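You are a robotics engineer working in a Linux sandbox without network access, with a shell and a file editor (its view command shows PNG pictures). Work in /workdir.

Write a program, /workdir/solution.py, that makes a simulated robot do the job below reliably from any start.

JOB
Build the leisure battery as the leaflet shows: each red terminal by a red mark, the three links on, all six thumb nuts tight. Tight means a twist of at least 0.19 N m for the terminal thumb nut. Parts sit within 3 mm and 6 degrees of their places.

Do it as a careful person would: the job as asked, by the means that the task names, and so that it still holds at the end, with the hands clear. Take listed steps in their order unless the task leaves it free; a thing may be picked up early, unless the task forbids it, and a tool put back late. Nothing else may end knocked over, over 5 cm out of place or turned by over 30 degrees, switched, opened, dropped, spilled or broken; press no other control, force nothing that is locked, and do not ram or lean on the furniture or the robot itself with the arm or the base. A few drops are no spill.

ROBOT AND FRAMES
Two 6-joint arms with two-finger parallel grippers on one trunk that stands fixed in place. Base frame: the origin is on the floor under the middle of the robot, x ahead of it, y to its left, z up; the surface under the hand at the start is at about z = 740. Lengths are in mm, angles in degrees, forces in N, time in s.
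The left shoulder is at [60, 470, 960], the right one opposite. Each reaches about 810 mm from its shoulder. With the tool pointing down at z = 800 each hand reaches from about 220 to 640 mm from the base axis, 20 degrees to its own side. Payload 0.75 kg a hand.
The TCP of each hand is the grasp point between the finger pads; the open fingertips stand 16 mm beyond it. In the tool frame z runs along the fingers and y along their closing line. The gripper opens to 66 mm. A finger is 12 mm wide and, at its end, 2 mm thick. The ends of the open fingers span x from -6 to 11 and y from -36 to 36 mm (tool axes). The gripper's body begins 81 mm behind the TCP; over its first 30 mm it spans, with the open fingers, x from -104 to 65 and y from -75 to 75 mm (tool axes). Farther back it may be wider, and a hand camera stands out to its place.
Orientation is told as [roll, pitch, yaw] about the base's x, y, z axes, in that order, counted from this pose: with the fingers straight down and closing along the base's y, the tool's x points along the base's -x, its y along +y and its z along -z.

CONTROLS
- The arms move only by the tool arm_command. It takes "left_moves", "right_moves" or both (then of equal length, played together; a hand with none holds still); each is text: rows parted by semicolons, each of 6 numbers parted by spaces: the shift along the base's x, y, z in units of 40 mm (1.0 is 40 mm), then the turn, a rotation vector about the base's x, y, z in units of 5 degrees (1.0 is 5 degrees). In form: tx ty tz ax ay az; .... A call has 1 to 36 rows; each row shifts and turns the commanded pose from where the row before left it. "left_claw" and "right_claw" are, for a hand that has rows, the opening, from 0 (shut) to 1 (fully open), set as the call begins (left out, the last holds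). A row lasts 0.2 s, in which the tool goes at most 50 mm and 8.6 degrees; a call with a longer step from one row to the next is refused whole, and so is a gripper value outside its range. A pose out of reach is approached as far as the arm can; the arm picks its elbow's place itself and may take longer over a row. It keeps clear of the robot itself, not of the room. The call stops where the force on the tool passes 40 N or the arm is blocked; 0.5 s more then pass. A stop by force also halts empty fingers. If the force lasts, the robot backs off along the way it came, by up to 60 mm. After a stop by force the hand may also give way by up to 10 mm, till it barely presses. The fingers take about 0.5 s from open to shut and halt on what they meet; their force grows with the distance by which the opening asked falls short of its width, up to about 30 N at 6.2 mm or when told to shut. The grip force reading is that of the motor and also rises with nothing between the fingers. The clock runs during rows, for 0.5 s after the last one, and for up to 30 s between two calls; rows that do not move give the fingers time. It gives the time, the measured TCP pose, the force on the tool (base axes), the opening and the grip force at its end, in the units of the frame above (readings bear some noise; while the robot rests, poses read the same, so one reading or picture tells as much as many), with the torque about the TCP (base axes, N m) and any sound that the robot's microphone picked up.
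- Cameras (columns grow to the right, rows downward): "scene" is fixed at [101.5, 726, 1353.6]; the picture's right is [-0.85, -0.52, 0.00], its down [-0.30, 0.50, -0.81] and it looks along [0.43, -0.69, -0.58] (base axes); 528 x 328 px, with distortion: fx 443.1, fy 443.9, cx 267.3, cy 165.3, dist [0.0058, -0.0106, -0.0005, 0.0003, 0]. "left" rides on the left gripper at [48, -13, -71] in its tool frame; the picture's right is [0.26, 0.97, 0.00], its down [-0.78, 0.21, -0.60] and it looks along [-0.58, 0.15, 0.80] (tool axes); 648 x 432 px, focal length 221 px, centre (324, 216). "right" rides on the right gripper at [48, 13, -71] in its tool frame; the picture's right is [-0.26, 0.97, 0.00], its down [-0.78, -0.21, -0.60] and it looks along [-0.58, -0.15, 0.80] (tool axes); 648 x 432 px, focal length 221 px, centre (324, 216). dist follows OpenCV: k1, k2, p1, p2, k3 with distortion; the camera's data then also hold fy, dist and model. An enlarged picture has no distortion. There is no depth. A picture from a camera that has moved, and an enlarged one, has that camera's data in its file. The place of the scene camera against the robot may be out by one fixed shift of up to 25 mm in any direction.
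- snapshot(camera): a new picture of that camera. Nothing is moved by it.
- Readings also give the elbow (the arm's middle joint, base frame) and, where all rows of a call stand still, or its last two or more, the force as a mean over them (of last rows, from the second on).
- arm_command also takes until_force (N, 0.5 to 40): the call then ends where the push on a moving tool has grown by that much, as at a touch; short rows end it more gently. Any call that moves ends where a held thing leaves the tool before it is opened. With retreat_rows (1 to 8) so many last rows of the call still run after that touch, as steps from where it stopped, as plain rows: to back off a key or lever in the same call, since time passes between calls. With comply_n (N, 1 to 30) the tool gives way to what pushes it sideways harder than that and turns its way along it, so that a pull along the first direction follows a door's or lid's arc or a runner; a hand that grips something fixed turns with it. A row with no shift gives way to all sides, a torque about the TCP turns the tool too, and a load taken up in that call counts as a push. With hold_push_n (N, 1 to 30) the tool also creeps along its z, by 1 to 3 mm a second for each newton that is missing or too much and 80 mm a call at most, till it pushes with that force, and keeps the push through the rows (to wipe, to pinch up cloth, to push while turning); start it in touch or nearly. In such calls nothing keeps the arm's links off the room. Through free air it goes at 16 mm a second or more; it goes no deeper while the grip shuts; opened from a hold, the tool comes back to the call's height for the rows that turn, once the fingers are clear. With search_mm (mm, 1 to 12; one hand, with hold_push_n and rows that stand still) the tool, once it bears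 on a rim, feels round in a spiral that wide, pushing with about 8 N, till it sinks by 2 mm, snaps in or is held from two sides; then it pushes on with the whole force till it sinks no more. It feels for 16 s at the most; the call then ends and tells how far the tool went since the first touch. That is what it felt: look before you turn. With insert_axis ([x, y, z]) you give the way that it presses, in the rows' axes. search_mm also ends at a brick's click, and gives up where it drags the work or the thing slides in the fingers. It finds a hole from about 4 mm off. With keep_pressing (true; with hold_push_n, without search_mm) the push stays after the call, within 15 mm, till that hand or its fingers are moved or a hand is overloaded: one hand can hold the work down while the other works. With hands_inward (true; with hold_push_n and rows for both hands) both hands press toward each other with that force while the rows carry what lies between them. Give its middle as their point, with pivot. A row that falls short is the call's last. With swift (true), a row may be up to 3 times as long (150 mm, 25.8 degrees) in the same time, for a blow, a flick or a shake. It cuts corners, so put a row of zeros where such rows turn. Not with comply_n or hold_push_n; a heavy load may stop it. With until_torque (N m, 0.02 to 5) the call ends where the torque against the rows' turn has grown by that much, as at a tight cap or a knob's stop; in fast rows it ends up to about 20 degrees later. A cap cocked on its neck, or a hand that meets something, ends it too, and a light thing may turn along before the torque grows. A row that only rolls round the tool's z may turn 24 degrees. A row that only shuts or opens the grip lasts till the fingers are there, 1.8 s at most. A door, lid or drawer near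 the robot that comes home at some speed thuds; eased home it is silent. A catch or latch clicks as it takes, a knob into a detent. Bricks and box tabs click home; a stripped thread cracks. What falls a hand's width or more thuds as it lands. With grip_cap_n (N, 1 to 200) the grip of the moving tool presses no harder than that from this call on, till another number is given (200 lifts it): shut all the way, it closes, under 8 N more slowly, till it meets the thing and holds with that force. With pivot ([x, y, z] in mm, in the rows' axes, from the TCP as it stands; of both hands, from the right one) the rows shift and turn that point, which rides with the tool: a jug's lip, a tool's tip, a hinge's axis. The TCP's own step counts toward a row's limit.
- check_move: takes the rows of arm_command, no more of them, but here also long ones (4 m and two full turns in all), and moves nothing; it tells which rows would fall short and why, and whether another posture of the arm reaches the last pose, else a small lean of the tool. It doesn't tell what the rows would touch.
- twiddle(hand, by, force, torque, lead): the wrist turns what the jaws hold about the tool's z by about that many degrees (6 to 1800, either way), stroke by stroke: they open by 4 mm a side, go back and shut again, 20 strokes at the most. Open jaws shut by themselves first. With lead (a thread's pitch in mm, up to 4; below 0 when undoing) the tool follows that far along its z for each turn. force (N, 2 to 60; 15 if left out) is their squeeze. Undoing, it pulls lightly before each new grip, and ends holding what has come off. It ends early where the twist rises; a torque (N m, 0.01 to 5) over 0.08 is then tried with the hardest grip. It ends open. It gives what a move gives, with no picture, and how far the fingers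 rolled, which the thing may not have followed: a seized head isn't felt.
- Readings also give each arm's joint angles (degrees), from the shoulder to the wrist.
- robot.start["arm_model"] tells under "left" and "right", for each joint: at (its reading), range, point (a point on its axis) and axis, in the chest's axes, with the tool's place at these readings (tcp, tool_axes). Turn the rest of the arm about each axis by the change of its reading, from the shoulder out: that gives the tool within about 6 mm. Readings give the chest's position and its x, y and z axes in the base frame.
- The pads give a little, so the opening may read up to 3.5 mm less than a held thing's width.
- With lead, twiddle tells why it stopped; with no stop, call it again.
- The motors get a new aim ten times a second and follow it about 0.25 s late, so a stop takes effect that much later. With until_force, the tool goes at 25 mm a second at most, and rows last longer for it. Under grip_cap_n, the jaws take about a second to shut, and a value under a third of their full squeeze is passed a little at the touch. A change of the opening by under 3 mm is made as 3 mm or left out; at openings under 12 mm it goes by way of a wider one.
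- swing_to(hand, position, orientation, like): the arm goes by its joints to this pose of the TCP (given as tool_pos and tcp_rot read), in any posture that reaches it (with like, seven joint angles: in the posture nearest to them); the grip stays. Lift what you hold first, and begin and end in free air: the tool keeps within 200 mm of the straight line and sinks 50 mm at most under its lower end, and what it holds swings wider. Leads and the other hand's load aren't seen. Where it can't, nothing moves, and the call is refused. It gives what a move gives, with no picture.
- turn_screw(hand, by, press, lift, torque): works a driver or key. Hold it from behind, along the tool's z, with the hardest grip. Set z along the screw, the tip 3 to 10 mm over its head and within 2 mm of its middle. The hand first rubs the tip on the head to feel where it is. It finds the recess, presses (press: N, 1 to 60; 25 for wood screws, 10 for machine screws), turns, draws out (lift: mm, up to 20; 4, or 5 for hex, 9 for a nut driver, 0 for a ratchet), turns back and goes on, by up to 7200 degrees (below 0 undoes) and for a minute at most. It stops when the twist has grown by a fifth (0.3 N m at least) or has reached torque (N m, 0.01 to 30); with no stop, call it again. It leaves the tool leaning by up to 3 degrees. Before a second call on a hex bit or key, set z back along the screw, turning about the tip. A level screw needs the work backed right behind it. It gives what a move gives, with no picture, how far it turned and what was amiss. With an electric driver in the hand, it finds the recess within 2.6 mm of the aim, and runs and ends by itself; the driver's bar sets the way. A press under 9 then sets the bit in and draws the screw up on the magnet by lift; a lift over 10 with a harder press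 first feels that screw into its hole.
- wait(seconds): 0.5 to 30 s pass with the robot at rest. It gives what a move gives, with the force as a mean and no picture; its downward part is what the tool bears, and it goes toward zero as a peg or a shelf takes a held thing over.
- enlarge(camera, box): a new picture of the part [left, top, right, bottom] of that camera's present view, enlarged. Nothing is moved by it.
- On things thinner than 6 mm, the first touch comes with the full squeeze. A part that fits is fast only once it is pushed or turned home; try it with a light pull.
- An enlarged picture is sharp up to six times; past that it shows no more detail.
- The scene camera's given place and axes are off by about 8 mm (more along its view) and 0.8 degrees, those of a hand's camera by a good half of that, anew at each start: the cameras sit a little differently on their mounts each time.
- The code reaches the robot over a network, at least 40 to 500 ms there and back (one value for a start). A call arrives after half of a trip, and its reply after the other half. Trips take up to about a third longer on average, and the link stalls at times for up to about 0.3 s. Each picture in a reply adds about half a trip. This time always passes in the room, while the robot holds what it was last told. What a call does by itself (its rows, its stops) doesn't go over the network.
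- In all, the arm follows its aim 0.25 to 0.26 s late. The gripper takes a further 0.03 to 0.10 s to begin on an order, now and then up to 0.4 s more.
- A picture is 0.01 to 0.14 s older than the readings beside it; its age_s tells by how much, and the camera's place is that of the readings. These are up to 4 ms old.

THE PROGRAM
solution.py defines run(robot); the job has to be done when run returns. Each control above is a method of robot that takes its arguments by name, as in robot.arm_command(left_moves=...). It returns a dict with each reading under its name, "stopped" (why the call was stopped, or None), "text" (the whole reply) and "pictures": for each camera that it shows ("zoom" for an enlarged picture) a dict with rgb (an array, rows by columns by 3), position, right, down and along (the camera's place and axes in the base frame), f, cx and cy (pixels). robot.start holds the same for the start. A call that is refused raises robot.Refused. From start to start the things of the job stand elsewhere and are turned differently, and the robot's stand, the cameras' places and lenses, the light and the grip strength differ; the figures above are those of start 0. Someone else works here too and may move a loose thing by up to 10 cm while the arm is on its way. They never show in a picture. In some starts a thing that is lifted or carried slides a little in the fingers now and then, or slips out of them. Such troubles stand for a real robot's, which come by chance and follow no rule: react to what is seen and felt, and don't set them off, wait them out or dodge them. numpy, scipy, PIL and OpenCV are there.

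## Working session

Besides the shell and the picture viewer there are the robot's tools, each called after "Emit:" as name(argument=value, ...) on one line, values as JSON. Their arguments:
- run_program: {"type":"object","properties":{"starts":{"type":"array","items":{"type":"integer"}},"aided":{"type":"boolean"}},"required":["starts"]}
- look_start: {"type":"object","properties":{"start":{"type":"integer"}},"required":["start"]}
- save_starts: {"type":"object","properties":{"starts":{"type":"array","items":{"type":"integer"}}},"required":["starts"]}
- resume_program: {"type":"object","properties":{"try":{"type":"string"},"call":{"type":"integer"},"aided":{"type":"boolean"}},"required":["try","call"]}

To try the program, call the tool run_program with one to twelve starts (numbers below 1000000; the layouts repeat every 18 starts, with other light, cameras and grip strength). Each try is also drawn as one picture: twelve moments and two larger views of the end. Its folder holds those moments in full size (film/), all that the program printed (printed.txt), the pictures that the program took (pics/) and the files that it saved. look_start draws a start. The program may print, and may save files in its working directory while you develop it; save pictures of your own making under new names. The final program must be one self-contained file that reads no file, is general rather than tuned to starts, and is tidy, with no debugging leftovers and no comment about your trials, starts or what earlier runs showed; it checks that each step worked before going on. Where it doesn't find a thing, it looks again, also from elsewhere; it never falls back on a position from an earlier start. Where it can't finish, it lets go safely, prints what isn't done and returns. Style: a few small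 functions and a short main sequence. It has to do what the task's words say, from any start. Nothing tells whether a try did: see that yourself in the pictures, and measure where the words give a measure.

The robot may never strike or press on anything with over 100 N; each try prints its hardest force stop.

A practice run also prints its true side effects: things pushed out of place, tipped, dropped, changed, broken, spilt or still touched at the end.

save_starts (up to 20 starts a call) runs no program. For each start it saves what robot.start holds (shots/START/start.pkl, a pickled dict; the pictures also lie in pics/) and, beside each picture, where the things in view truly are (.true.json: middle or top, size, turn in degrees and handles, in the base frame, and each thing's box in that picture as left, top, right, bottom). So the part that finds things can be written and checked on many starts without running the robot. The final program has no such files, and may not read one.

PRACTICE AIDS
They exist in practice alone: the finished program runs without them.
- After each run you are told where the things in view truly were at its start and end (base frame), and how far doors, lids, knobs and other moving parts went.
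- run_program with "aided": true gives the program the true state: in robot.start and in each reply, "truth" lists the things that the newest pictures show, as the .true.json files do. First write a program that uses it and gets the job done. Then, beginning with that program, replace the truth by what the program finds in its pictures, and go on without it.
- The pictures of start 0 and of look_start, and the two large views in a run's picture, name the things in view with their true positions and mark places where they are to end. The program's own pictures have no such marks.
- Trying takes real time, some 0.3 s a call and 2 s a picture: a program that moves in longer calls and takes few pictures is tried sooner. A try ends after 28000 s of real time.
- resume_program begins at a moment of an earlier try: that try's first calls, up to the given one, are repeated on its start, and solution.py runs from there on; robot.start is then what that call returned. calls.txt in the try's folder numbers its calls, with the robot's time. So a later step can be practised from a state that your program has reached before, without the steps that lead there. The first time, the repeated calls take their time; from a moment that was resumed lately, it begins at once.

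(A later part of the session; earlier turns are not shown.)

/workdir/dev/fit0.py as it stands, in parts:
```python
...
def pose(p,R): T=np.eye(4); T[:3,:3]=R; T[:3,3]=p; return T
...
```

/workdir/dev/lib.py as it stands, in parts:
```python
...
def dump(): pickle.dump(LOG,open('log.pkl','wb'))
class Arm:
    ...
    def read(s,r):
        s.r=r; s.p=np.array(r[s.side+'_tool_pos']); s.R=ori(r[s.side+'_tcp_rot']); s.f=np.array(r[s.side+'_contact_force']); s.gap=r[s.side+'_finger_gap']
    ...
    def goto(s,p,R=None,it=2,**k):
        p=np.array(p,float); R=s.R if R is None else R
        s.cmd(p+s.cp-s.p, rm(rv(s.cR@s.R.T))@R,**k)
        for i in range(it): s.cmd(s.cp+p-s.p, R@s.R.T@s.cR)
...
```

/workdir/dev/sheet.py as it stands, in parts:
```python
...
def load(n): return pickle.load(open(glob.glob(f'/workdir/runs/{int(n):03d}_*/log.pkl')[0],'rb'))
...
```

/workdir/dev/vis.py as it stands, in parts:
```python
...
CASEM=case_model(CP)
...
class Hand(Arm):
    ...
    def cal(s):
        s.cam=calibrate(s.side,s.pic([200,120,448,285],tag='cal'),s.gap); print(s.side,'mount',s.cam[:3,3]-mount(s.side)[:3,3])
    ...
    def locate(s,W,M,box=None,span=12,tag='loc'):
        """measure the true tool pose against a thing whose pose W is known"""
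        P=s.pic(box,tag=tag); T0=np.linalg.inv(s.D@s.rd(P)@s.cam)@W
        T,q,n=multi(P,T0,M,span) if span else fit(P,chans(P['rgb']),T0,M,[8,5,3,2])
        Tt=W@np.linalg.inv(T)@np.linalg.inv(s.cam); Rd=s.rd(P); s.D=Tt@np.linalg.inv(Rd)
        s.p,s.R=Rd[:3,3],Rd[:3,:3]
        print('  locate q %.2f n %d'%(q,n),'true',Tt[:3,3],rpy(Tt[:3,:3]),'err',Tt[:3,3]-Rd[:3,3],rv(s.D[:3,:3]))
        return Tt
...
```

View /workdir/tmp/s.png

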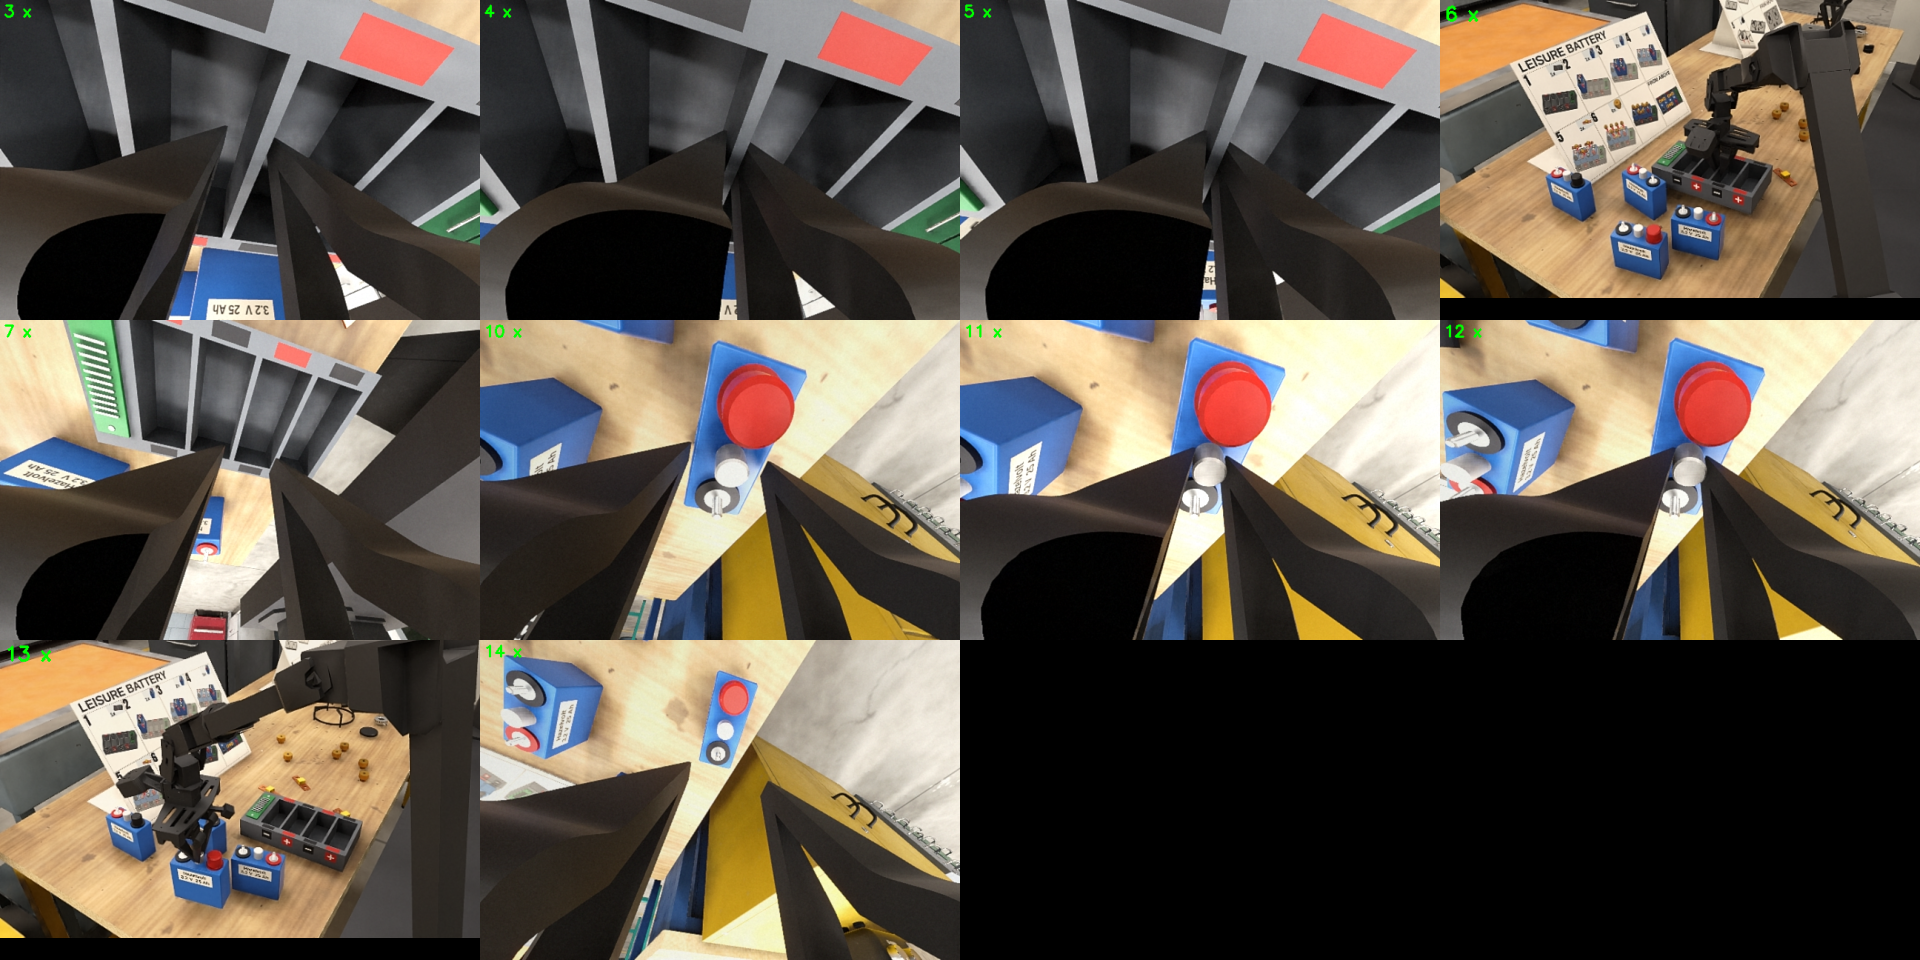

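```bash
cd /workdir; cat > solution.py <<'EOF'
import sys; sys.path.insert(0,'/workdir/dev')
from vis import *
def path(A,qs,still=0):
    rows=[]
    for q in qs:
        p,R=fk(A.side,q); rows.append(" ".join("%.6f"%x for x in list((p-A.cp)/40)+list(rv(R@A.cR.T)/5))); A.cp,A.cR=p,R
    r=A.robot.arm_command(**{A.side+'_moves':";".join(rows+["0 0 0 0 0 0"]*still)}); A.read(r); return r
def run(robot):
    Rr=Hand(robot,'right'); L=Hand(robot,'left')
    L.cmd([424,105,880],ori([0,0,0]),still=3)
    q0=ik('left',L.cp,L.cR); out=[]
    st=np.array([1,1,-1,2,2,2])*0.1
    q=q0.copy()
    for s in [1]*14+[-1]*28+[1]*24:
        q=q+s*st; r=path(L,[q]); qm=ik('left',L.p,L.R); out.append((q-q0,qm-q0))
        print('cmd',q-q0,'e',q-qm,'f',L.f,r['left_wrist_torque'])
    rng=np.random.default_rng(0)
    for amp,n,hold in ((1.0,12,1),(1.0,6,2),(0.7,20,1),(1.0,12,2)):
        for k in range(5):
            q=q0+rng.normal(size=6)*1.0; path(L,[q]); path(L,[q0]); e0=L.p-L.cp
            A=amp*np.array([1,1,-1,1.5,1.5,1.5])
            qs=[q0+A*(1-i/n)*(-1)**i for i in range(n) for _ in range(hold)]+[q0]
            path(L,qs); print(amp,n,hold,'before',e0,'after',L.p-L.cp,q0-ik('left',L.p,L.R))
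    dump()
EOF
```

```text
(no output)
```

Emit:
run_program(starts=[0], aided=true)

```text
start 0: the program ran to its end; ended at 167 s after 127 calls; force stops 0; side effects: none; picture: runs/008_start0/film.png
truly, at the start (base frame, mm): cell case middle [424.0, 105.0, 764.0], turned 2.0 degrees; minus end cell middle [633.0, 313.0, 791.0], turned -92.0 degrees; link cell middle [510.0, 229.0, 789.0], turned -100.0 degrees; link cell middle [361.0, 268.0, 789.0], turned 104.0 degrees; plus end cell middle [425.0, 356.0, 791.0], turned 103.0 degrees; copper cell link middle [296.0, -15.0, 746.0], turned 151.0 degrees; copper cell link middle [490.0, -12.0, 746.0], turned 165.0 degrees; copper cell link middle [441.0, -88.0, 746.0], turned -35.0 degrees; terminal thumb nut middle [332.0, -243.0, 751.0], turned 55.0 degrees; terminal thumb nut middle [311.0, -185.0, 751.0], turned -89.0 degrees; terminal thumb nut middle [408.0, -305.0, 751.0], turned -25.0 degrees; terminal thumb nut middle [522.0, -170.0, 751.0], turned -161.0 degrees; terminal thumb nut middle [586.0, -253.0, 751.0], turned 169.0 degrees; terminal thumb nut middle [411.0, -253.0, 751.0], turned 124.0 degrees; large burner lid middle [380.0, -440.0, 747.0], turned -90.0 degrees; pan support middle [515.0, -490.0, 764.0], turned -95.0 degrees
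truly, at the end (base frame, mm): cell case middle [424.0, 105.0, 764.0], turned 2.0 degrees; minus end cell middle [633.0, 313.0, 791.0], turned -92.0 degrees; link cell middle [510.0, 229.0, 789.0], turned -100.0 degrees; link cell middle [361.0, 268.0, 789.0], turned 104.0 degrees; plus end cell middle [425.0, 356.0, 791.0], turned 103.0 degrees; copper cell link middle [296.0, -15.0, 746.0], turned 151.0 degrees; copper cell link middle [490.0, -12.0, 746.0], turned 165.0 degrees; copper cell link middle [441.0, -88.0, 746.0], turned -35.0 degrees; terminal thumb nut middle [332.0, -243.0, 751.0], turned 55.0 degrees; terminal thumb nut middle [311.0, -185.0, 751.0], turned -89.0 degrees; terminal thumb nut middle [408.0, -305.0, 751.0], turned -25.0 degrees; terminal thumb nut middle [522.0, -170.0, 751.0], turned -161.0 degrees; terminal thumb nut middle [586.0, -253.0, 751.0], turned 169.0 degrees; terminal thumb nut middle [411.0, -253.0, 751.0], turned 124.0 degrees; battery leaflet middle [737.0, 53.0, 873.0], turned -94.0 degrees; large burner lid middle [380.0, -440.0, 747.0], turned -90.0 degrees
.1 ] f [-2.5  2.1 -0.3] [-0.04, -0.02, 0.02]
cmd [ 0.6  0.6 -0.6  1.2  1.2  1.2] e [-0.07  0.66 -1.11  0.43  0.4  -0.26] f [-2.4  1.9 -0.6] [-0.03, 0.06, 0.01]
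cmd [ 0.7  0.7 -0.7  1.4  1.4  1.4] e [ 0.02  0.69 -1.11  0.63  0.57 -0.07] f [-1.3  1.   1.3] [0.05, 0.11, 0.0]
cmd [ 0.8  0.8 -0.8  1.6  1.6  1.6] e [-0.06  0.68 -1.06  0.6   0.38  0.11] f [-5.   4.2 -1.2] [-0.11, -0.04, 0.02]
cmd [ 0.9  0.9 -0.9  1.8  1.8  1.8] e [ 0.06  0.8  -1.21  0.21  0.91  0.21] f [-0.1  0.3  1.3] [0.0, 0.13, 0.01]
cmd [ 1.  1. -1.  2.  2.  2.] e [ 0.14  0.84 -1.2   0.19  1.    0.35] f [-0.6  1.  -0.2] [-0.08, -0.06, -0.01]
1.0 12 1 before [-0.4  5.  -8.2] after [-1.3  2.5 -5.5] [-0.15 -0.1  -0.92  0.15  0.6  -0.09]
1.0 12 1 before [-1.3  1.2 -4.8] after [-1.8  2.8 -6.2] [-0.13 -0.13 -1.01  0.15  0.57 -0.08]
1.0 12 1 before [-1.5  2.3 -7.4] after [-1.9  2.6 -6.6] [-0.14 -0.12 -1.11  0.22  0.73 -0.01]
1.0 12 1 before [-2.1  3.8 -8.7] after [-2.   0.3 -6. ] [ 0.08 -0.25 -0.75  0.15  0.72  0.23]
1.0 12 1 before [-2.6  2.6 -8.1] after [-1.4  2.5 -6. ] [-0.14 -0.22 -0.81  0.15  0.46  0.01]
1.0 6 2 before [-2.2  2.3 -5.9] after [-4.   3.6 -6.9] [ 0.03  0.06 -1.49  0.    0.58  0.03]
1.0 6 2 before [-2.5  2.4 -5.2] after [-3.9  2.  -5.9] [ 0.07  0.03 -1.24  0.23  0.57  0.2 ]
1.0 6 2 before [-6.   3.3 -7.7] after [-2.   3.4 -6.7] [-0.19 -0.09 -1.17  0.22  0.63  0.04]
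1.0 6 2 before [-3.3  2.  -8.7] after [-3.   2.4 -8.2] [-0.04 -0.4  -0.93  0.23  0.41  0.19]
1.0 6 2 before [-3.7  3.  -9.7] after [-2.4  3.6 -4.5] [-0.18  0.14 -1.15  0.22  0.37  0.05]
0.7 20 1 before [-3.7  4.6 -2.3] after [-2.5  3.3 -3.3] [-0.06  0.34 -1.27  0.    0.5   0.04]
0.7 20 1 before [ -4.3   5.9 -11.7] after [-3.   2.7 -8. ] [-0.03 -0.29 -1.08  0.15  0.52  0.12]
0.7 20 1 before [-4.   4.4 -9.6] after [-1.3  2.7 -5.8] [-0.14 -0.24 -0.73  0.07  0.33 -0.06]
0.7 20 1 before [ -2.6   3.4 -13.5] after [-2.1  2.9 -9. ] [-0.09 -0.51 -0.88  0.08  0.48 -0.02]
0.7 20 1 before [ -3.4   5.4 -12.7] after [-1.5  1.3 -5.5] [-0.04 -0.45 -0.29  0.15  0.03  0.11]
1.0 12 2 before [-1.9  1.8 -8.2] after [-1.1  0.6 -1.7] [-0.02  0.04 -0.42  0.15  0.23  0.14]
1.0 12 2 before [ 1.2  0.1 -0.4] after [ -2.    3.7 -11.4] [-0.11 -0.78 -0.89 -0.07  0.47  0.21]
1.0 12 2 before [-4.2  1.8 -6.8] after [-1.2  2.2 -4.4] [-0.13 -0.19 -0.54  0.15  0.17  0.02]
1.0 12 2 before [ 1.7  0.9 -0.9] after [-1.5  3.  -4.7] [-0.17 -0.15 -0.67  0.14  0.12 -0.32]
1.0 12 2 before [-0.8  5.2 -5. ] after [-1.2  1.4 -3.5] [-0.13 -0.04 -0.62  0.3   0.38 -0.21]
```

```bash
cd /workdir; head -66 runs/008*/printed.txt | sed 's/cmd \[ *\([-0-9.]*\)[^]]*\]/\1/' | cut -c1-120
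```

```text
0.1 e [ 0.08  0.82 -1.47  0.27  0.92  0.16] f [-2.2  2.1  0. ] [0.05, 0.02, -0.02]
0.2 e [ 0.19  0.89 -1.57  0.18  0.87  0.05] f [-2.6  3.6  0.7] [-0.08, -0.04, 0.02]
0.3 e [ 0.09  0.94 -1.6   0.38  1.05  0.06] f [-0.9  0.9  0.6] [-0.07, 0.05, 0.03]
0.4 e [ 0.07  0.86 -1.63  0.42  0.93  0.18] f [-4.9  3.5 -0.2] [-0.1, -0.02, -0.01]
0.5 e [ 0.15  0.73 -1.27  0.32  0.48  0.04] f [-4.8  4.  -0.5] [-0.1, -0.01, 0.06]
0.6 e [ 0.06  0.85 -1.38  0.51  0.68  0.06] f [-3.   2.8  0.4] [-0.03, 0.01, -0.01]
0.7 e [ 0.06  0.88 -1.39  0.56  0.45  0.28] f [-5.2  4.3  0.1] [-0.08, -0.06, 0.05]
0.8 e [ 0.06  0.89 -1.37  0.67  0.56 -0.09] f [-1.8  3.  -0.4] [0.0, 0.08, 0.01]
0.9 e [ 0.11  0.88 -1.5   0.19  0.7   0.05] f [-3.9  5.3  0.3] [-0.1, -0.02, 0.01]
1. e [ 0.09  0.86 -1.4   0.32  0.76  0.25] f [-3.   2.9  0.2] [-0.09, -0.01, 0.03]
1.1 e [ 0.12  0.86 -1.39  0.34  0.69 -0.08] f [-4.   4.2 -0.7] [-0.08, -0.04, 0.02]
1.2 e [ 0.13  0.92 -1.43  0.24  0.6   0.11] f [-4.2  4.7 -1.2] [-0.11, -0.03, 0.01]
1.3 e [ 0.08  0.81 -1.14  0.51  0.54  0.23] f [-3.3  3.5  0. ] [-0.11, -0.05, 0.02]
1.4 e [ 0.05  0.69 -1.    0.44  0.4  -0.14] f [-5.1  4.6 -0.2] [-0.12, -0.06, 0.02]
1.3 e [-0.05  0.6  -0.99  0.24  0.28 -0.34] f [-4.1  4.3  0.1] [-0.12, -0.04, 0.05]
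1.2 e [-0.12  0.43 -0.77  0.02  0.51  0.02] f [ 0.7  0.1 -0.1] [0.06, 0.1, 0.01]
1.1 e [-0.22  0.33 -0.7  -0.04  0.33 -0.22] f [-2.7  2.7  0.2] [-0.04, -0.07, -0.05]
1. e [-0.27  0.24 -0.75 -0.01  0.48 -0.43] f [ 1.4 -2.1  0.1] [0.11, 0.03, -0.01]
0.9 e [-0.26  0.03 -0.5   0.03  0.28 -0.19] f [ 2.5 -2.3  1. ] [0.12, 0.05, 0.01]
0.8 e [-0.25  0.   -0.48 -0.09  0.15 -0.29] f [ 1.3 -0.1  0.2] [0.09, 0.03, -0.05]
0.7 e [-0.3  -0.13 -0.36  0.01 -0.05 -0.42] f [-0.1  0.5 -0.5] [0.01, 0.0, 0.0]
0.6 e [-0.34 -0.2  -0.49  0.2   0.28 -0.27] f [ 3.2 -4.   1.1] [0.12, 0.01, -0.01]
0.5 e [-0.29 -0.36 -0.29  0.01  0.05 -0.22] f [ 2.  -2.9  0.9] [0.09, 0.03, 0.0]
0.4 e [-0.3  -0.42 -0.71  0.17  0.39 -0.43] f [ 4.1 -3.8 -0.4] [0.09, 0.06, -0.02]
0.3 e [-0.24 -0.46 -0.72 -0.01  0.37 -0.17] f [ 2.6 -3.4 -0.2] [0.06, 0.03, 0.0]
0.2 e [-0.22 -0.57 -0.62  0.09  0.32 -0.14] f [ 2.5 -2.9 -1.3] [0.05, -0.01, -0.03]
0.1 e [-0.24 -0.69 -0.45 -0.11  0.07 -0.36] f [ 2.2 -2.1 -0.8] [0.04, -0.05, -0.04]
0. e [-0.3  -0.76 -0.85  0.14  0.47 -0.35] f [ 5.8 -4.4 -1. ] [0.09, 0.02, -0.01]
-0.1 e [-0.3  -0.86 -0.73  0.02  0.32 -0.37] f [ 5.1 -5.1 -0.8] [0.09, 0.01, -0.03]
-0.2 e [-0.12 -0.82 -0.88 -0.24  0.32  0.12] f [ 5.2 -5.4 -1.4] [0.09, 0.04, -0.02]
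-0.3 e [-0.19 -0.78 -0.98  0.01  0.32  0.02] f [ 3.6 -3.6 -1.8] [0.05, -0.02, -0.04]
-0.4 e [-0.07 -0.89 -0.79 -0.19  0.04 -0.06] f [ 2.  -2.2 -2.7] [-0.01, -0.08, -0.02]
-0.5 e [-0.1  -0.79 -0.88 -0.25  0.54 -0.23] f [ 4.4 -4.6 -2.3] [0.09, 0.04, -0.02]
-0.6 e [-0.23 -0.89 -0.73 -0.01  0.3  -0.19] f [ 5.2 -4.6 -1.1] [0.1, -0.02, -0.05]
-0.7 e [-0.13 -0.91 -0.61 -0.21  0.15 -0.19] f [ 4.9 -5.6 -1.2] [0.11, 0.07, -0.04]
-0.8 e [-0.19 -1.02 -0.52 -0.04  0.06 -0.06] f [ 4.7 -4.4  0. ] [0.11, 0.03, -0.01]
-0.9 e [-0.19 -0.91 -0.98 -0.25  0.63 -0.28] f [ 5.3 -5.4 -1.1] [0.09, 0.03, -0.01]
-1. e [-0.25 -0.89 -0.9  -0.09  0.43 -0.14] f [ 6.1 -5.1 -0.9] [0.12, 0.0, 0.01]
-1.1 e [-0.15 -0.94 -0.85 -0.29  0.23 -0.14] f [ 2.3 -2.  -1.1] [0.07, 0.01, -0.03]
-1.2 e [-0.22 -0.99 -0.86  0.09  0.54 -0.41] f [ 4.9 -5.7 -1.7] [0.08, 0.02, -0.02]
-1.3 e [-0.27 -0.94 -0.93 -0.12  0.66 -0.36] f [ 6.  -5.  -1.6] [0.09, 0.05, -0.02]
-1.4 e [-0.32 -0.8  -1.13  0.1   0.84 -0.25] f [ 5.8 -6.3 -0.2] [0.1, 0.03, -0.05]
-1.3 e [-0.22 -0.68 -1.24  0.31  0.88 -0.05] f [ 0.5 -1.6 -1.8] [-0.08, -0.07, -0.03]
-1.2 e [-0.12 -0.62 -1.21  0.06  0.97  0.19] f [ 2.5 -3.  -1.2] [-0.08, -0.02, 0.03]
-1.1 e [-0.03 -0.5  -1.32  0.26  1.15  0.18] f [ 3.9 -3.9 -0.9] [-0.01, 0.06, 0.03]
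-1. e [ 0.06 -0.35 -1.51  0.5   0.81 -0.02] f [-0.6  0.3 -1.2] [-0.11, -0.05, -0.03]
-0.9 e [ 0.11 -0.26 -1.51  0.25  0.9   0.17] f [-0.1  0.5 -1.5] [-0.04, 0.05, 0.04]
-0.8 e [-0.01 -0.12 -1.04  0.45  0.49  0.17] f [-2.3  1.8 -1.3] [-0.12, 0.0, 0.0]
-0.7 e [ 0.09  0.01 -1.09  0.06  0.57  0.15] f [-0.4  1.3 -1. ] [-0.08, 0.01, 0.04]
-0.6 e [ 0.04  0.05 -1.06  0.26  0.7   0.2 ] f [-1.3  0.2  0. ] [-0.03, 0.0, 0.03]
-0.5 e [ 0.06  0.23 -0.99  0.32  0.35 -0.13] f [-3.3  2.  -1.1] [-0.13, -0.02, 0.03]
-0.4 e [-0.12  0.32 -1.07  0.52  0.54 -0.21] f [ 0.4 -0.9  0.4] [0.01, 0.05, 0.01]
-0.3 e [-0.03  0.44 -1.26  0.13  0.79  0.15] f [-1.5  1.6 -0.2] [-0.1, -0.06, 0.01]
-0.2 e [ 0.07  0.52 -1.31  0.26  0.89 -0.03] f [ 0.1 -0.9 -1.1] [-0.09, -0.06, 0.0]
-0.1 e [-0.01  0.63 -1.53  0.32  0.91 -0.06] f [-2.1  2.   0.7] [-0.09, -0.01, 0.03]
0. e [ 0.09  0.74 -1.58  0.37  0.77  0.18] f [-3.6  2.5 -1. ] [-0.12, -0.03, 0.02]
0.1 e [-0.04  0.84 -1.66  0.5   0.88 -0.23] f [-3.6  3.3  0.3] [-0.16, -0.1, 0.03]
0.2 e [-0.09  0.93 -1.58  0.55  0.91 -0.13] f [-3.1  1.7 -0.4] [-0.04, 0.0, -0.01]
0.3 e [-0.06  0.71 -1.22  0.52  0.47  0.06] f [-4.5  4.5 -1.1] [-0.09, -0.04, 0.03]
0.4 e [-0.15  0.83 -1.38  0.57  0.85 -0.28] f [-1.7  1.4  1.4] [-0.04, 0.05, 0.04]
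0.5 e [-0.15  0.8  -1.38  0.47  0.67 -0.1 ] f [-2.5  2.1 -0.3] [-0.04, -0.02, 0.02]
0.6 e [-0.07  0.66 -1.11  0.43  0.4  -0.26] f [-2.4  1.9 -0.6] [-0.03, 0.06, 0.01]
0.7 e [ 0.02  0.69 -1.11  0.63  0.57 -0.07] f [-1.3  1.   1.3] [0.05, 0.11, 0.0]
0.8 e [-0.06  0.68 -1.06  0.6   0.38  0.11] f [-5.   4.2 -1.2] [-0.11, -0.04, 0.02]
0.9 e [ 0.06  0.8  -1.21  0.21  0.91  0.21] f [-0.1  0.3  1.3] [0.0, 0.13, 0.01]
1. e [ 0.14  0.84 -1.2   0.19  1.    0.35] f [-0.6  1.  -0.2] [-0.08, -0.06, -0.01]
```

```bash
cd /workdir; cat > solution.py <<'EOF'
import sys; sys.path.insert(0,'/workdir/dev')
from vis import *
def path(A,qs,still=0):
    rows=[]
    for q in qs:
        p,R=fk(A.side,q); rows.append(" ".join("%.6f"%x for x in list((p-A.cp)/40)+list(rv(R@A.cR.T)/5))); A.cp,A.cR=p,R
    r=A.robot.arm_command(**{A.side+'_moves':";".join(rows+["0 0 0 0 0 0"]*still)}); A.read(r); return r
def run(robot):
    Rr=Hand(robot,'right'); L=Hand(robot,'left')
    L.goto([300,100,960],ori([0,0,0]),it=0,still=2); L.cal()
    W=pose([424,105,780],rz(2))
    L.cmd([410,105,880],ori([0,0,90]),still=3)
    L.locate(W,CASEM)
    q0=ik('left',L.cp,L.cR); out=[]
    st=np.array([1,1.5,-1,1.5,1.5,1.5])*0.1
    q=q0.copy()
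    for s in [0,0]+[1]*14+[0,0,0]+[-1]*22+[0,0]+[1]*14:
        q=q+s*st; r=path(L,[q],still=1); p,R=L.p,L.R
        T=L.locate(W,CASEM,span=0)
        out.append(dict(q=q,p=p,R=R,j=r['left_joint angles'],cp=L.p,cR=L.R,T=T,f=r['left_contact_force'],tq=r['left_wrist_torque']))
    pickle.dump(out,open('out.pkl','wb'))
EOF
```

```text
(no output)
```

Emit:
run_program(starts=[0], aided=true)

```text
start 0: the program ran to its end; ended at 68 s after 118 calls; force stops 0; side effects: none; picture: runs/009_start0/film.png
truly, at the start (base frame, mm): cell case middle [424.0, 105.0, 764.0], turned 2.0 degrees; minus end cell middle [633.0, 313.0, 791.0], turned -92.0 degrees; link cell middle [510.0, 229.0, 789.0], turned -100.0 degrees; link cell middle [361.0, 268.0, 789.0], turned 104.0 degrees; plus end cell middle [425.0, 356.0, 791.0], turned 103.0 degrees; copper cell link middle [296.0, -15.0, 746.0], turned 151.0 degrees; copper cell link middle [490.0, -12.0, 746.0], turned 165.0 degrees; copper cell link middle [441.0, -88.0, 746.0], turned -35.0 degrees; terminal thumb nut middle [332.0, -243.0, 751.0], turned 55.0 degrees; terminal thumb nut middle [311.0, -185.0, 751.0], turned -89.0 degrees; terminal thumb nut middle [408.0, -305.0, 751.0], turned -25.0 degrees; terminal thumb nut middle [522.0, -170.0, 751.0], turned -161.0 degrees; terminal thumb nut middle [586.0, -253.0, 751.0], turned 169.0 degrees; terminal thumb nut middle [411.0, -253.0, 751.0], turned 124.0 degrees; large burner lid middle [380.0, -440.0, 747.0], turned -90.0 degrees; pan support middle [515.0, -490.0, 764.0], turned -95.0 degrees
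truly, at the end (base frame, mm): cell case middle [424.0, 105.0, 764.0], turned 2.0 degrees; minus end cell middle [633.0, 313.0, 791.0], turned -92.0 degrees; link cell middle [510.0, 229.0, 789.0], turned -100.0 degrees; link cell middle [361.0, 268.0, 789.0], turned 104.0 degrees; plus end cell middle [425.0, 356.0, 791.0], turned 103.0 degrees; copper cell link middle [296.0, -15.0, 746.0], turned 151.0 degrees; copper cell link middle [490.0, -12.0, 746.0], turned 165.0 degrees; copper cell link middle [441.0, -88.0, 746.0], turned -35.0 degrees; terminal thumb nut middle [332.0, -243.0, 751.0], turned 55.0 degrees; terminal thumb nut middle [311.0, -185.0, 751.0], turned -89.0 degrees; terminal thumb nut middle [408.0, -305.0, 751.0], turned -25.0 degrees; terminal thumb nut middle [522.0, -170.0, 751.0], turned -161.0 degrees; terminal thumb nut middle [586.0, -253.0, 751.0], turned 169.0 degrees; terminal thumb nut middle [411.0, -253.0, 751.0], turned 124.0 degrees; battery leaflet middle [737.0, 53.0, 873.0], turned -94.0 degrees; large burner lid middle [380.0, -440.0, 747.0], turned -90.0 degrees
.05 -4.69 91.07] err [ 3.39  8.49 -5.69] [2.72 0.6  1.03]
  locate q 0.94 n 256 true [410.75 113.81 864.35] [ 1.04 -4.7  91.04] err [ 3.37  8.45 -6.11] [2.74 0.61 1.02]
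  locate q 0.94 n 263 true [409.8  112.77 865.14] [ 1.18 -4.3  91.49] err [ 3.36  8.29 -6.12] [2.73 0.62 1.03]
  locate q 0.96 n 264 true [408.99 111.05 865.33] [ 1.   -4.16 91.51] err [ 3.31  8.2  -6.03] [2.77 0.61 0.99]
  locate q 0.95 n 265 true [408.56 110.54 865.63] [ 0.99 -4.14 91.5 ] err [ 3.35  8.38 -6.13] [2.76 0.6  1.  ]
  locate q 0.96 n 269 true [407.91 109.29 867.3 ] [ 1.02 -3.64 91.92] err [ 3.46  8.41 -6.66] [2.72 0.65 0.99]
  locate q 0.96 n 274 true [406.7  107.49 868.2 ] [ 0.76 -3.44 91.83] err [ 3.18  8.32 -6.17] [2.79 0.63 0.98]
  locate q 0.96 n 273 true [406.63 107.52 868.34] [ 0.75 -3.41 91.83] err [ 3.19  8.36 -6.22] [2.78 0.63 0.99]
  locate q 0.95 n 274 true [406.56 107.5  868.52] [ 0.74 -3.41 91.81] err [ 3.21  8.36 -6.13] [2.79 0.62 0.97]
  locate q 0.95 n 274 true [406.62 107.38 868.41] [ 0.67 -3.36 91.82] err [ 3.19  8.32 -6.17] [2.8  0.62 0.98]
  locate q 0.96 n 274 true [406.   108.49 869.38] [ 0.85 -3.67 91.79] err [ 3.41  8.29 -6.25] [2.76 0.58 1.  ]
  locate q 0.96 n 273 true [406.19 108.56 869.62] [ 0.86 -3.61 91.82] err [ 3.38  8.38 -6.19] [2.72 0.61 1.02]
  locate q 0.95 n 274 true [406.74 109.75 870.35] [ 0.98 -3.86 91.41] err [ 3.31  8.35 -6.14] [2.79 0.61 1.01]
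  locate q 0.95 n 275 true [408.87 110.95 871.17] [ 0.89 -3.68 91.46] err [ 3.44  8.16 -6.12] [2.7  0.61 1.05]
  locate q 0.96 n 277 true [410.22 111.72 873.82] [ 0.85 -3.83 91.42] err [ 3.42  8.33 -6.  ] [2.68 0.62 1.03]
  locate q 0.95 n 277 true [410.84 111.84 873.79] [ 0.7  -3.86 91.39] err [ 3.42  8.31 -6.11] [2.7  0.62 1.03]
  locate q 0.96 n 273 true [412.5  113.38 873.77] [ 0.65 -3.99 91.12] err [ 3.35  8.24 -5.82] [2.7  0.62 1.05]
  locate q 0.95 n 268 true [412.82 114.63 873.78] [ 0.54 -4.36 91.03] err [ 3.51  8.42 -5.81] [2.71 0.6  1.04]
  locate q 0.96 n 270 true [413.95 115.3  873.51] [ 0.32 -4.42 91.05] err [ 3.44  8.12 -5.78] [2.71 0.62 1.04]
  locate q 0.97 n 268 true [414.55 116.   873.36] [ 0.34 -4.5  91.13] err [ 3.25  8.07 -5.89] [2.73 0.61 1.05]
  locate q 0.97 n 266 true [415.19 116.69 873.23] [ 0.22 -4.69 90.7 ] err [ 3.45  8.24 -5.75] [2.74 0.61 1.04]
  locate q 0.95 n 260 true [415.21 119.49 871.33] [ 0.51 -5.52 90.57] err [ 3.45  8.22 -5.54] [2.74 0.57 1.05]
  locate q 0.98 n 257 true [416.66 120.81 871.18] [ 0.58 -5.42 90.57] err [ 3.39  8.33 -5.75] [2.71 0.57 1.05]
```

```bash
cd /workdir/dev; python3 - <<'EOF'
from vis import *
O=pickle.load(open(sorted(glob.glob('../runs/*/out.pkl'))[-1],'rb'))
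def J(j): return np.array([-j[0],j[1]-0.1,j[3]-89.9,-j[4],j[5]-0.06,-j[6]])
f=lambda a:' '.join('%5.2f'%x for x in a)
e0=None
for o in O:
    qr=ik('left',o['p'],o['R']); qc=ik('left',o['cp'],o['cR']); qj=J(o['j']); qt=ik('left',o['T'][:3,3],o['T'][:3,:3])
    e=o['T'][:3,3]-o['p']; e2=o['T'][:3,3]-fk('left',qj)[0]; e3=o['T'][:3,3]-o['cp']
    if e0 is None: e0=(e,e2,e3,qt-qj)
    print('%4.1f'%(o['q'][0]-O[0]['q'][0]),'|cmd-joint',f(o['q']-qj),'|pose-joint',f((qr-qj)[[1,2,4]]),'|true-read',f(e-e0[0]),'|true-cam',f(e3-e0[2]),'|qt-qj',f(qt-qj-e0[3]))
EOF
```

```text
 0.0 |cmd-joint  0.50 -0.14  0.11 -1.20 -1.01  0.80 |pose-joint  0.02  0.01  0.10 |true-read  0.00  0.00  0.00 |true-cam  0.00  0.00  0.00 |qt-qj  0.00  0.00  0.00  0.00  0.00  0.00
 0.0 |cmd-joint  0.50 -0.14  0.11 -1.20 -1.01  0.80 |pose-joint  0.05 -0.05  0.12 |true-read  0.05  0.11 -0.00 |true-cam  0.04  0.02  0.01 |qt-qj  0.03 -0.01  0.01 -0.03 -0.04  0.02
 0.1 |cmd-joint  0.60  0.01  0.11 -1.05 -0.86  0.95 |pose-joint  0.02  0.08  0.06 |true-read  0.11 -0.02 -0.19 |true-cam -0.17  0.16 -0.03 |qt-qj  0.06  0.05  0.03  0.00 -0.02  0.00
 0.2 |cmd-joint  0.70 -0.14  0.21 -1.10 -1.01  1.10 |pose-joint -0.00  0.02  0.10 |true-read  0.03  0.13 -0.06 |true-cam -0.11 -0.12 -0.00 |qt-qj  0.08 -0.05  0.08  0.03 -0.07  0.01
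 0.3 |cmd-joint  0.60  0.01  0.11 -0.95 -0.86  1.15 |pose-joint  0.02  0.01  0.08 |true-read  0.33  0.33  0.10 |true-cam -0.41  0.21 -0.04 |qt-qj  0.05 -0.01  0.01  0.04 -0.04 -0.06
 0.4 |cmd-joint  0.70 -0.04  0.21 -1.10 -1.01  1.00 |pose-joint -0.00  0.07  0.03 |true-read  0.15  0.11 -0.03 |true-cam -0.25 -0.06 -0.22 |qt-qj  0.05 -0.00  0.06  0.02 -0.10 -0.04
 0.5 |cmd-joint  0.70  0.11  0.11 -0.95 -0.86  1.05 |pose-joint  0.01  0.11 -0.03 |true-read  0.15  0.08  0.15 |true-cam -0.31 -0.00 -0.13 |qt-qj  0.02 -0.02  0.10  0.03 -0.17 -0.04
 0.6 |cmd-joint  0.70 -0.04  0.01 -1.00 -0.81  1.10 |pose-joint  0.01 -0.05  0.09 |true-read  0.07  0.24  0.30 |true-cam -0.17  0.03  0.12 |qt-qj  0.02 -0.08  0.03  0.08 -0.10 -0.08
 0.7 |cmd-joint  0.60  0.11  0.01 -0.85 -0.66  1.25 |pose-joint -0.00  0.05  0.10 |true-read  0.11  0.07  0.17 |true-cam -0.33 -0.21  0.30 |qt-qj -0.02 -0.02  0.04  0.09 -0.04 -0.01
 0.8 |cmd-joint  0.70 -0.04  0.11 -1.00 -0.81  1.00 |pose-joint  0.01  0.01  0.07 |true-read  0.20  0.31  0.36 |true-cam -0.13 -0.05  0.31 |qt-qj  0.04 -0.05  0.04  0.04 -0.09  0.01
 0.9 |cmd-joint  0.60  0.11  0.01 -0.85 -0.66  0.95 |pose-joint -0.02  0.07  0.03 |true-read  0.12  0.03  0.33 |true-cam -0.11 -0.03  0.37 |qt-qj  0.05 -0.05  0.05  0.01 -0.12  0.01
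 1.0 |cmd-joint  0.70 -0.04  0.21 -0.90 -0.91  1.10 |pose-joint  0.06 -0.05  0.10 |true-read  0.14  0.17  0.28 |true-cam -0.17 -0.10  0.30 |qt-qj  0.02  0.00 -0.00  0.07 -0.13 -0.03
 1.1 |cmd-joint  0.70 -0.19  0.41 -0.95 -1.06  0.85 |pose-joint -0.02  0.09  0.00 |true-read  0.05 -0.10  0.39 |true-cam -0.19 -0.12  0.53 |qt-qj -0.05  0.04 -0.08  0.12  0.01 -0.05
 1.2 |cmd-joint  0.60 -0.14  0.31 -0.90 -0.91  0.70 |pose-joint  0.02 -0.12  0.20 |true-read  0.22  0.25  0.26 |true-cam  0.01 -0.12  0.37 |qt-qj  0.01 -0.01 -0.11  0.00 -0.00 -0.07
 1.3 |cmd-joint  0.70 -0.29  0.51 -0.85 -0.96  0.85 |pose-joint  0.04  0.02  0.12 |true-read  0.27  0.38  0.47 |true-cam -0.34 -0.22  0.51 |qt-qj  0.02  0.02 -0.02  0.09 -0.01 -0.06
 1.4 |cmd-joint  0.50 -0.14  0.41 -0.80 -0.81  0.90 |pose-joint  0.09 -0.08  0.24 |true-read  0.02  0.13  0.30 |true-cam -0.21 -0.27  0.43 |qt-qj -0.01  0.05 -0.06  0.02  0.02 -0.03
 1.4 |cmd-joint  0.50 -0.14  0.41 -0.80 -0.81  0.90 |pose-joint  0.09 -0.04  0.20 |true-read  0.02  0.09  0.38 |true-cam -0.21 -0.23  0.50 |qt-qj -0.00  0.05 -0.03  0.03 -0.02 -0.05
 1.4 |cmd-joint  0.50 -0.14  0.41 -0.80 -0.81  0.90 |pose-joint  0.11 -0.06  0.19 |true-read -0.02  0.11  0.35 |true-cam -0.24 -0.22  0.46 |qt-qj -0.00  0.08 -0.06  0.04  0.00 -0.04
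 1.4 |cmd-joint  0.50 -0.24  0.41 -0.80 -0.81  0.90 |pose-joint  0.02 -0.05  0.18 |true-read  0.02  0.18  0.33 |true-cam -0.20 -0.25  0.43 |qt-qj  0.01 -0.02 -0.03  0.03 -0.03 -0.02
 1.3 |cmd-joint  0.40 -0.39  0.51 -0.95 -0.96  0.75 |pose-joint  0.02 -0.05  0.18 |true-read  0.01  0.15  0.28 |true-cam -0.21 -0.28  0.48 |qt-qj -0.00 -0.01 -0.04  0.06 -0.02 -0.05
 1.2 |cmd-joint  0.30 -0.54  0.61 -1.10 -1.21  0.60 |pose-joint -0.02  0.03  0.04 |true-read -0.01  0.19  0.33 |true-cam -0.18 -0.11  0.46 |qt-qj  0.02 -0.04  0.01  0.01 -0.11 -0.02
 1.1 |cmd-joint  0.40 -0.69  0.51 -1.25 -0.96  0.65 |pose-joint  0.03 -0.06  0.07 |true-read  0.03  0.35  0.43 |true-cam -0.24  0.04  0.45 |qt-qj  0.04 -0.04 -0.02  0.02 -0.11 -0.05
 1.0 |cmd-joint  0.30 -0.84  0.61 -1.10 -1.11  0.50 |pose-joint  0.02 -0.05  0.08 |true-read  0.07  0.26  0.34 |true-cam -0.12 -0.12  0.29 |qt-qj -0.00  0.02 -0.11  0.09 -0.01 -0.06
 0.9 |cmd-joint  0.40 -0.99  0.71 -1.25 -1.26  0.35 |pose-joint  0.02 -0.07  0.10 |true-read -0.03  0.38  0.27 |true-cam -0.24 -0.05  0.21 |qt-qj  0.06 -0.02 -0.04  0.07 -0.07 -0.05
 0.8 |cmd-joint  0.30 -1.14  0.71 -1.10 -1.11  0.60 |pose-joint -0.01  0.03  0.10 |true-read  0.08  0.20  0.18 |true-cam -0.12 -0.01  0.33 |qt-qj  0.04 -0.03  0.02  0.02 -0.07 -0.01
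 0.7 |cmd-joint  0.20 -1.19  0.71 -1.25 -1.26  0.45 |pose-joint  0.05 -0.01  0.02 |true-read  0.01  0.29  0.19 |true-cam -0.19  0.01  0.36 |qt-qj  0.01  0.02 -0.01 -0.00 -0.13 -0.05
 0.6 |cmd-joint  0.30 -1.34  0.91 -1.40 -1.41  0.40 |pose-joint -0.01  0.13  0.04 |true-read  0.31  0.11  0.06 |true-cam -0.22 -0.28  0.33 |qt-qj  0.03  0.05 -0.00  0.02 -0.04 -0.10
 0.5 |cmd-joint  0.30 -1.49  0.51 -1.05 -0.96  0.65 |pose-joint  0.05  0.02  0.06 |true-read  0.14  0.27  0.16 |true-cam  0.01  0.12  0.14 |qt-qj -0.03  0.03 -0.00  0.08 -0.07 -0.09
 0.4 |cmd-joint  0.40 -1.44  0.31 -1.20 -0.81  0.60 |pose-joint  0.03 -0.05  0.15 |true-read  0.30  0.34 -0.10 |true-cam -0.30  0.00  0.21 |qt-qj  0.07 -0.00  0.00  0.10 -0.10 -0.09
 0.3 |cmd-joint  0.40 -1.49  0.41 -1.35 -0.96  0.55 |pose-joint  0.00  0.00  0.08 |true-read  0.16  0.25 -0.01 |true-cam -0.16 -0.03  0.06 |qt-qj  0.00 -0.01  0.01  0.09 -0.10 -0.09
 0.2 |cmd-joint  0.30 -1.54  0.51 -1.10 -1.11  0.60 |pose-joint  0.09 -0.06  0.08 |true-read -0.04  0.53 -0.26 |true-cam -0.43 -0.10  0.04 |qt-qj  0.00  0.03  0.06  0.05 -0.14 -0.05
 0.1 |cmd-joint  0.20 -1.69  0.61 -1.25 -1.16  0.65 |pose-joint  0.07 -0.11  0.18 |true-read -0.00  0.52 -0.18 |true-cam -0.26 -0.06 -0.07 |qt-qj -0.03 -0.02  0.06  0.06 -0.10 -0.02
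 0.0 |cmd-joint  0.30 -1.84  0.71 -1.40 -1.31  0.60 |pose-joint -0.00 -0.04  0.19 |true-read -0.00  0.21 -0.13 |true-cam -0.17 -0.10  0.05 |qt-qj  0.02 -0.05  0.04  0.05 -0.04 -0.04
-0.1 |cmd-joint  0.20 -1.89  0.81 -1.15 -1.56  0.45 |pose-joint  0.04 -0.01  0.04 |true-read -0.02  0.21  0.01 |true-cam -0.21 -0.12 -0.10 |qt-qj -0.05  0.03 -0.03  0.06 -0.06 -0.09
-0.2 |cmd-joint  0.20 -1.64  0.51 -1.30 -0.91  0.30 |pose-joint -0.02  0.04  0.07 |true-read -0.08  0.28 -0.21 |true-cam -0.17  0.23  0.10 |qt-qj  0.05 -0.06  0.10  0.00 -0.09 -0.08
-0.3 |cmd-joint  0.20 -1.69  0.51 -1.45 -1.06  0.35 |pose-joint  0.04 -0.01  0.06 |true-read  0.22  0.32 -0.15 |true-cam -0.20  0.19 -0.32 |qt-qj -0.02  0.03 -0.01 -0.00 -0.06 -0.02
-0.4 |cmd-joint  0.20 -1.74  0.51 -1.20 -1.11  0.50 |pose-joint -0.02  0.01 -0.02 |true-read  0.07  0.38 -0.16 |true-cam -0.20  0.03 -0.32 |qt-qj  0.08 -0.05  0.03 -0.01 -0.12 -0.05
-0.5 |cmd-joint  0.20 -1.79  0.61 -1.35 -1.06  0.55 |pose-joint  0.09 -0.14  0.18 |true-read -0.04  0.36 -0.57 |true-cam -0.26 -0.06 -0.23 |qt-qj -0.03  0.02  0.04  0.01 -0.11 -0.09
-0.6 |cmd-joint  0.20 -1.94  0.71 -1.50 -1.21  0.50 |pose-joint  0.01 -0.04  0.09 |true-read  0.03  0.24 -0.47 |true-cam -0.21  0.12 -0.34 |qt-qj -0.01  0.00  0.01  0.00 -0.08 -0.05
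-0.7 |cmd-joint  0.10 -1.89  0.81 -1.25 -1.26  0.65 |pose-joint  0.05 -0.04  0.05 |true-read -0.02  0.49 -0.20 |true-cam -0.11  0.15 -0.87 |qt-qj -0.01 -0.07  0.14  0.01 -0.18 -0.05
-0.8 |cmd-joint  0.30 -1.74  0.61 -1.40 -1.01  0.70 |pose-joint  0.00 -0.00  0.04 |true-read  0.17  0.29 -0.70 |true-cam -0.39  0.06 -0.38 |qt-qj  0.03  0.03  0.01  0.06 -0.07 -0.03
-0.8 |cmd-joint  0.30 -1.74  0.61 -1.40 -1.01  0.70 |pose-joint -0.01 -0.01  0.06 |true-read  0.10  0.33 -0.66 |true-cam -0.38  0.10 -0.42 |qt-qj  0.03 -0.01  0.05  0.06 -0.10 -0.03
-0.8 |cmd-joint  0.30 -1.74  0.61 -1.40 -1.01  0.70 |pose-joint -0.03 -0.00  0.08 |true-read  0.13  0.31 -0.68 |true-cam -0.36  0.10 -0.33 |qt-qj  0.02 -0.04  0.07  0.07 -0.09 -0.03
-0.7 |cmd-joint  0.40 -1.49  0.41 -1.25 -0.66  0.85 |pose-joint  0.05 -0.05  0.17 |true-read  0.09  0.29 -0.69 |true-cam -0.37  0.06 -0.37 |qt-qj  0.01  0.03  0.03  0.08 -0.02 -0.05
-0.6 |cmd-joint  0.50 -1.34  0.41 -1.20 -1.11  1.00 |pose-joint  0.01  0.03 -0.01 |true-read  0.07  0.20 -0.22 |true-cam -0.16  0.03 -0.45 |qt-qj  0.02 -0.03  0.07  0.05 -0.14 -0.03
-0.5 |cmd-joint  0.60 -1.19  0.31 -1.05 -0.96  1.15 |pose-joint -0.02  0.01 -0.04 |true-read  0.06  0.37 -0.28 |true-cam -0.19  0.12 -0.39 |qt-qj  0.06 -0.06  0.07  0.00 -0.14 -0.01
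-0.4 |cmd-joint  0.60 -1.04  0.31 -0.90 -1.11  0.80 |pose-joint -0.05  0.04 -0.03 |true-read  0.01  0.05 -0.15 |true-cam -0.26  0.09 -0.34 |qt-qj  0.05 -0.02 -0.03  0.11 -0.03 -0.03
-0.3 |cmd-joint  0.40 -0.79  0.41 -0.85 -0.96  0.65 |pose-joint  0.03  0.10 -0.00 |true-read  0.04  0.26 -0.23 |true-cam -0.13 -0.10 -0.33 |qt-qj  0.04  0.00  0.14 -0.02 -0.12 -0.08
-0.2 |cmd-joint  0.40 -0.64  0.81 -0.80 -1.51  0.70 |pose-joint  0.03  0.09 -0.06 |true-read  0.09  0.23 -0.08 |true-cam -0.14  0.07 -0.21 |qt-qj  0.06 -0.04  0.18  0.00 -0.25 -0.04
-0.1 |cmd-joint  0.50 -0.49  0.71 -0.85 -1.16  0.85 |pose-joint  0.04  0.03  0.14 |true-read  0.21  0.34 -0.40 |true-cam -0.15  0.05 -0.31 |qt-qj  0.06 -0.02  0.15 -0.05 -0.12 -0.04
 0.0 |cmd-joint  0.40 -0.44  0.61 -0.80 -1.11  0.60 |pose-joint  0.00 -0.06  0.06 |true-read -0.13  0.39 -0.33 |true-cam -0.21 -0.02 -0.03 |qt-qj  0.06 -0.08  0.09  0.01 -0.15 -0.02
 0.1 |cmd-joint  0.50 -0.29  0.51 -0.95 -1.16  0.75 |pose-joint -0.01  0.03  0.01 |true-read  0.29  0.43 -0.02 |true-cam -0.06  0.16 -0.01 |qt-qj  0.05 -0.07  0.09  0.05 -0.15 -0.02
 0.2 |cmd-joint  0.50 -0.14  0.31 -1.00 -0.81  0.90 |pose-joint -0.00 -0.07  0.13 |true-read  0.32  0.41 -0.19 |true-cam -0.12 -0.14  0.02 |qt-qj  0.02 -0.07  0.04  0.06 -0.12 -0.03
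 0.3 |cmd-joint  0.50  0.01  0.21 -0.95 -0.66  1.05 |pose-joint -0.01 -0.02  0.09 |true-read  0.22  0.30 -0.14 |true-cam -0.31 -0.19 -0.09 |qt-qj  0.01 -0.02 -0.01  0.00 -0.05 -0.03
 0.4 |cmd-joint  0.60  0.16  0.11 -1.00 -0.51  0.80 |pose-joint -0.03  0.07  0.02 |true-read  0.16  0.10 -0.07 |true-cam -0.12 -0.02  0.05 |qt-qj  0.02  0.01 -0.02  0.06 -0.02 -0.06
 0.5 |cmd-joint  0.60  0.01  0.11 -1.25 -1.06  0.85 |pose-joint  0.08 -0.14  0.14 |true-read  0.08  0.20  0.03 |true-cam -0.11 -0.04  0.26 |qt-qj -0.01  0.01 -0.03  0.03 -0.12 -0.06
 0.6 |cmd-joint  0.50  0.16  0.01 -1.00 -0.81  0.70 |pose-joint  0.01  0.00  0.08 |true-read  0.03 -0.08 -0.02 |true-cam -0.17  0.07  0.05 |qt-qj  0.06  0.01 -0.01  0.03 -0.08 -0.07
```

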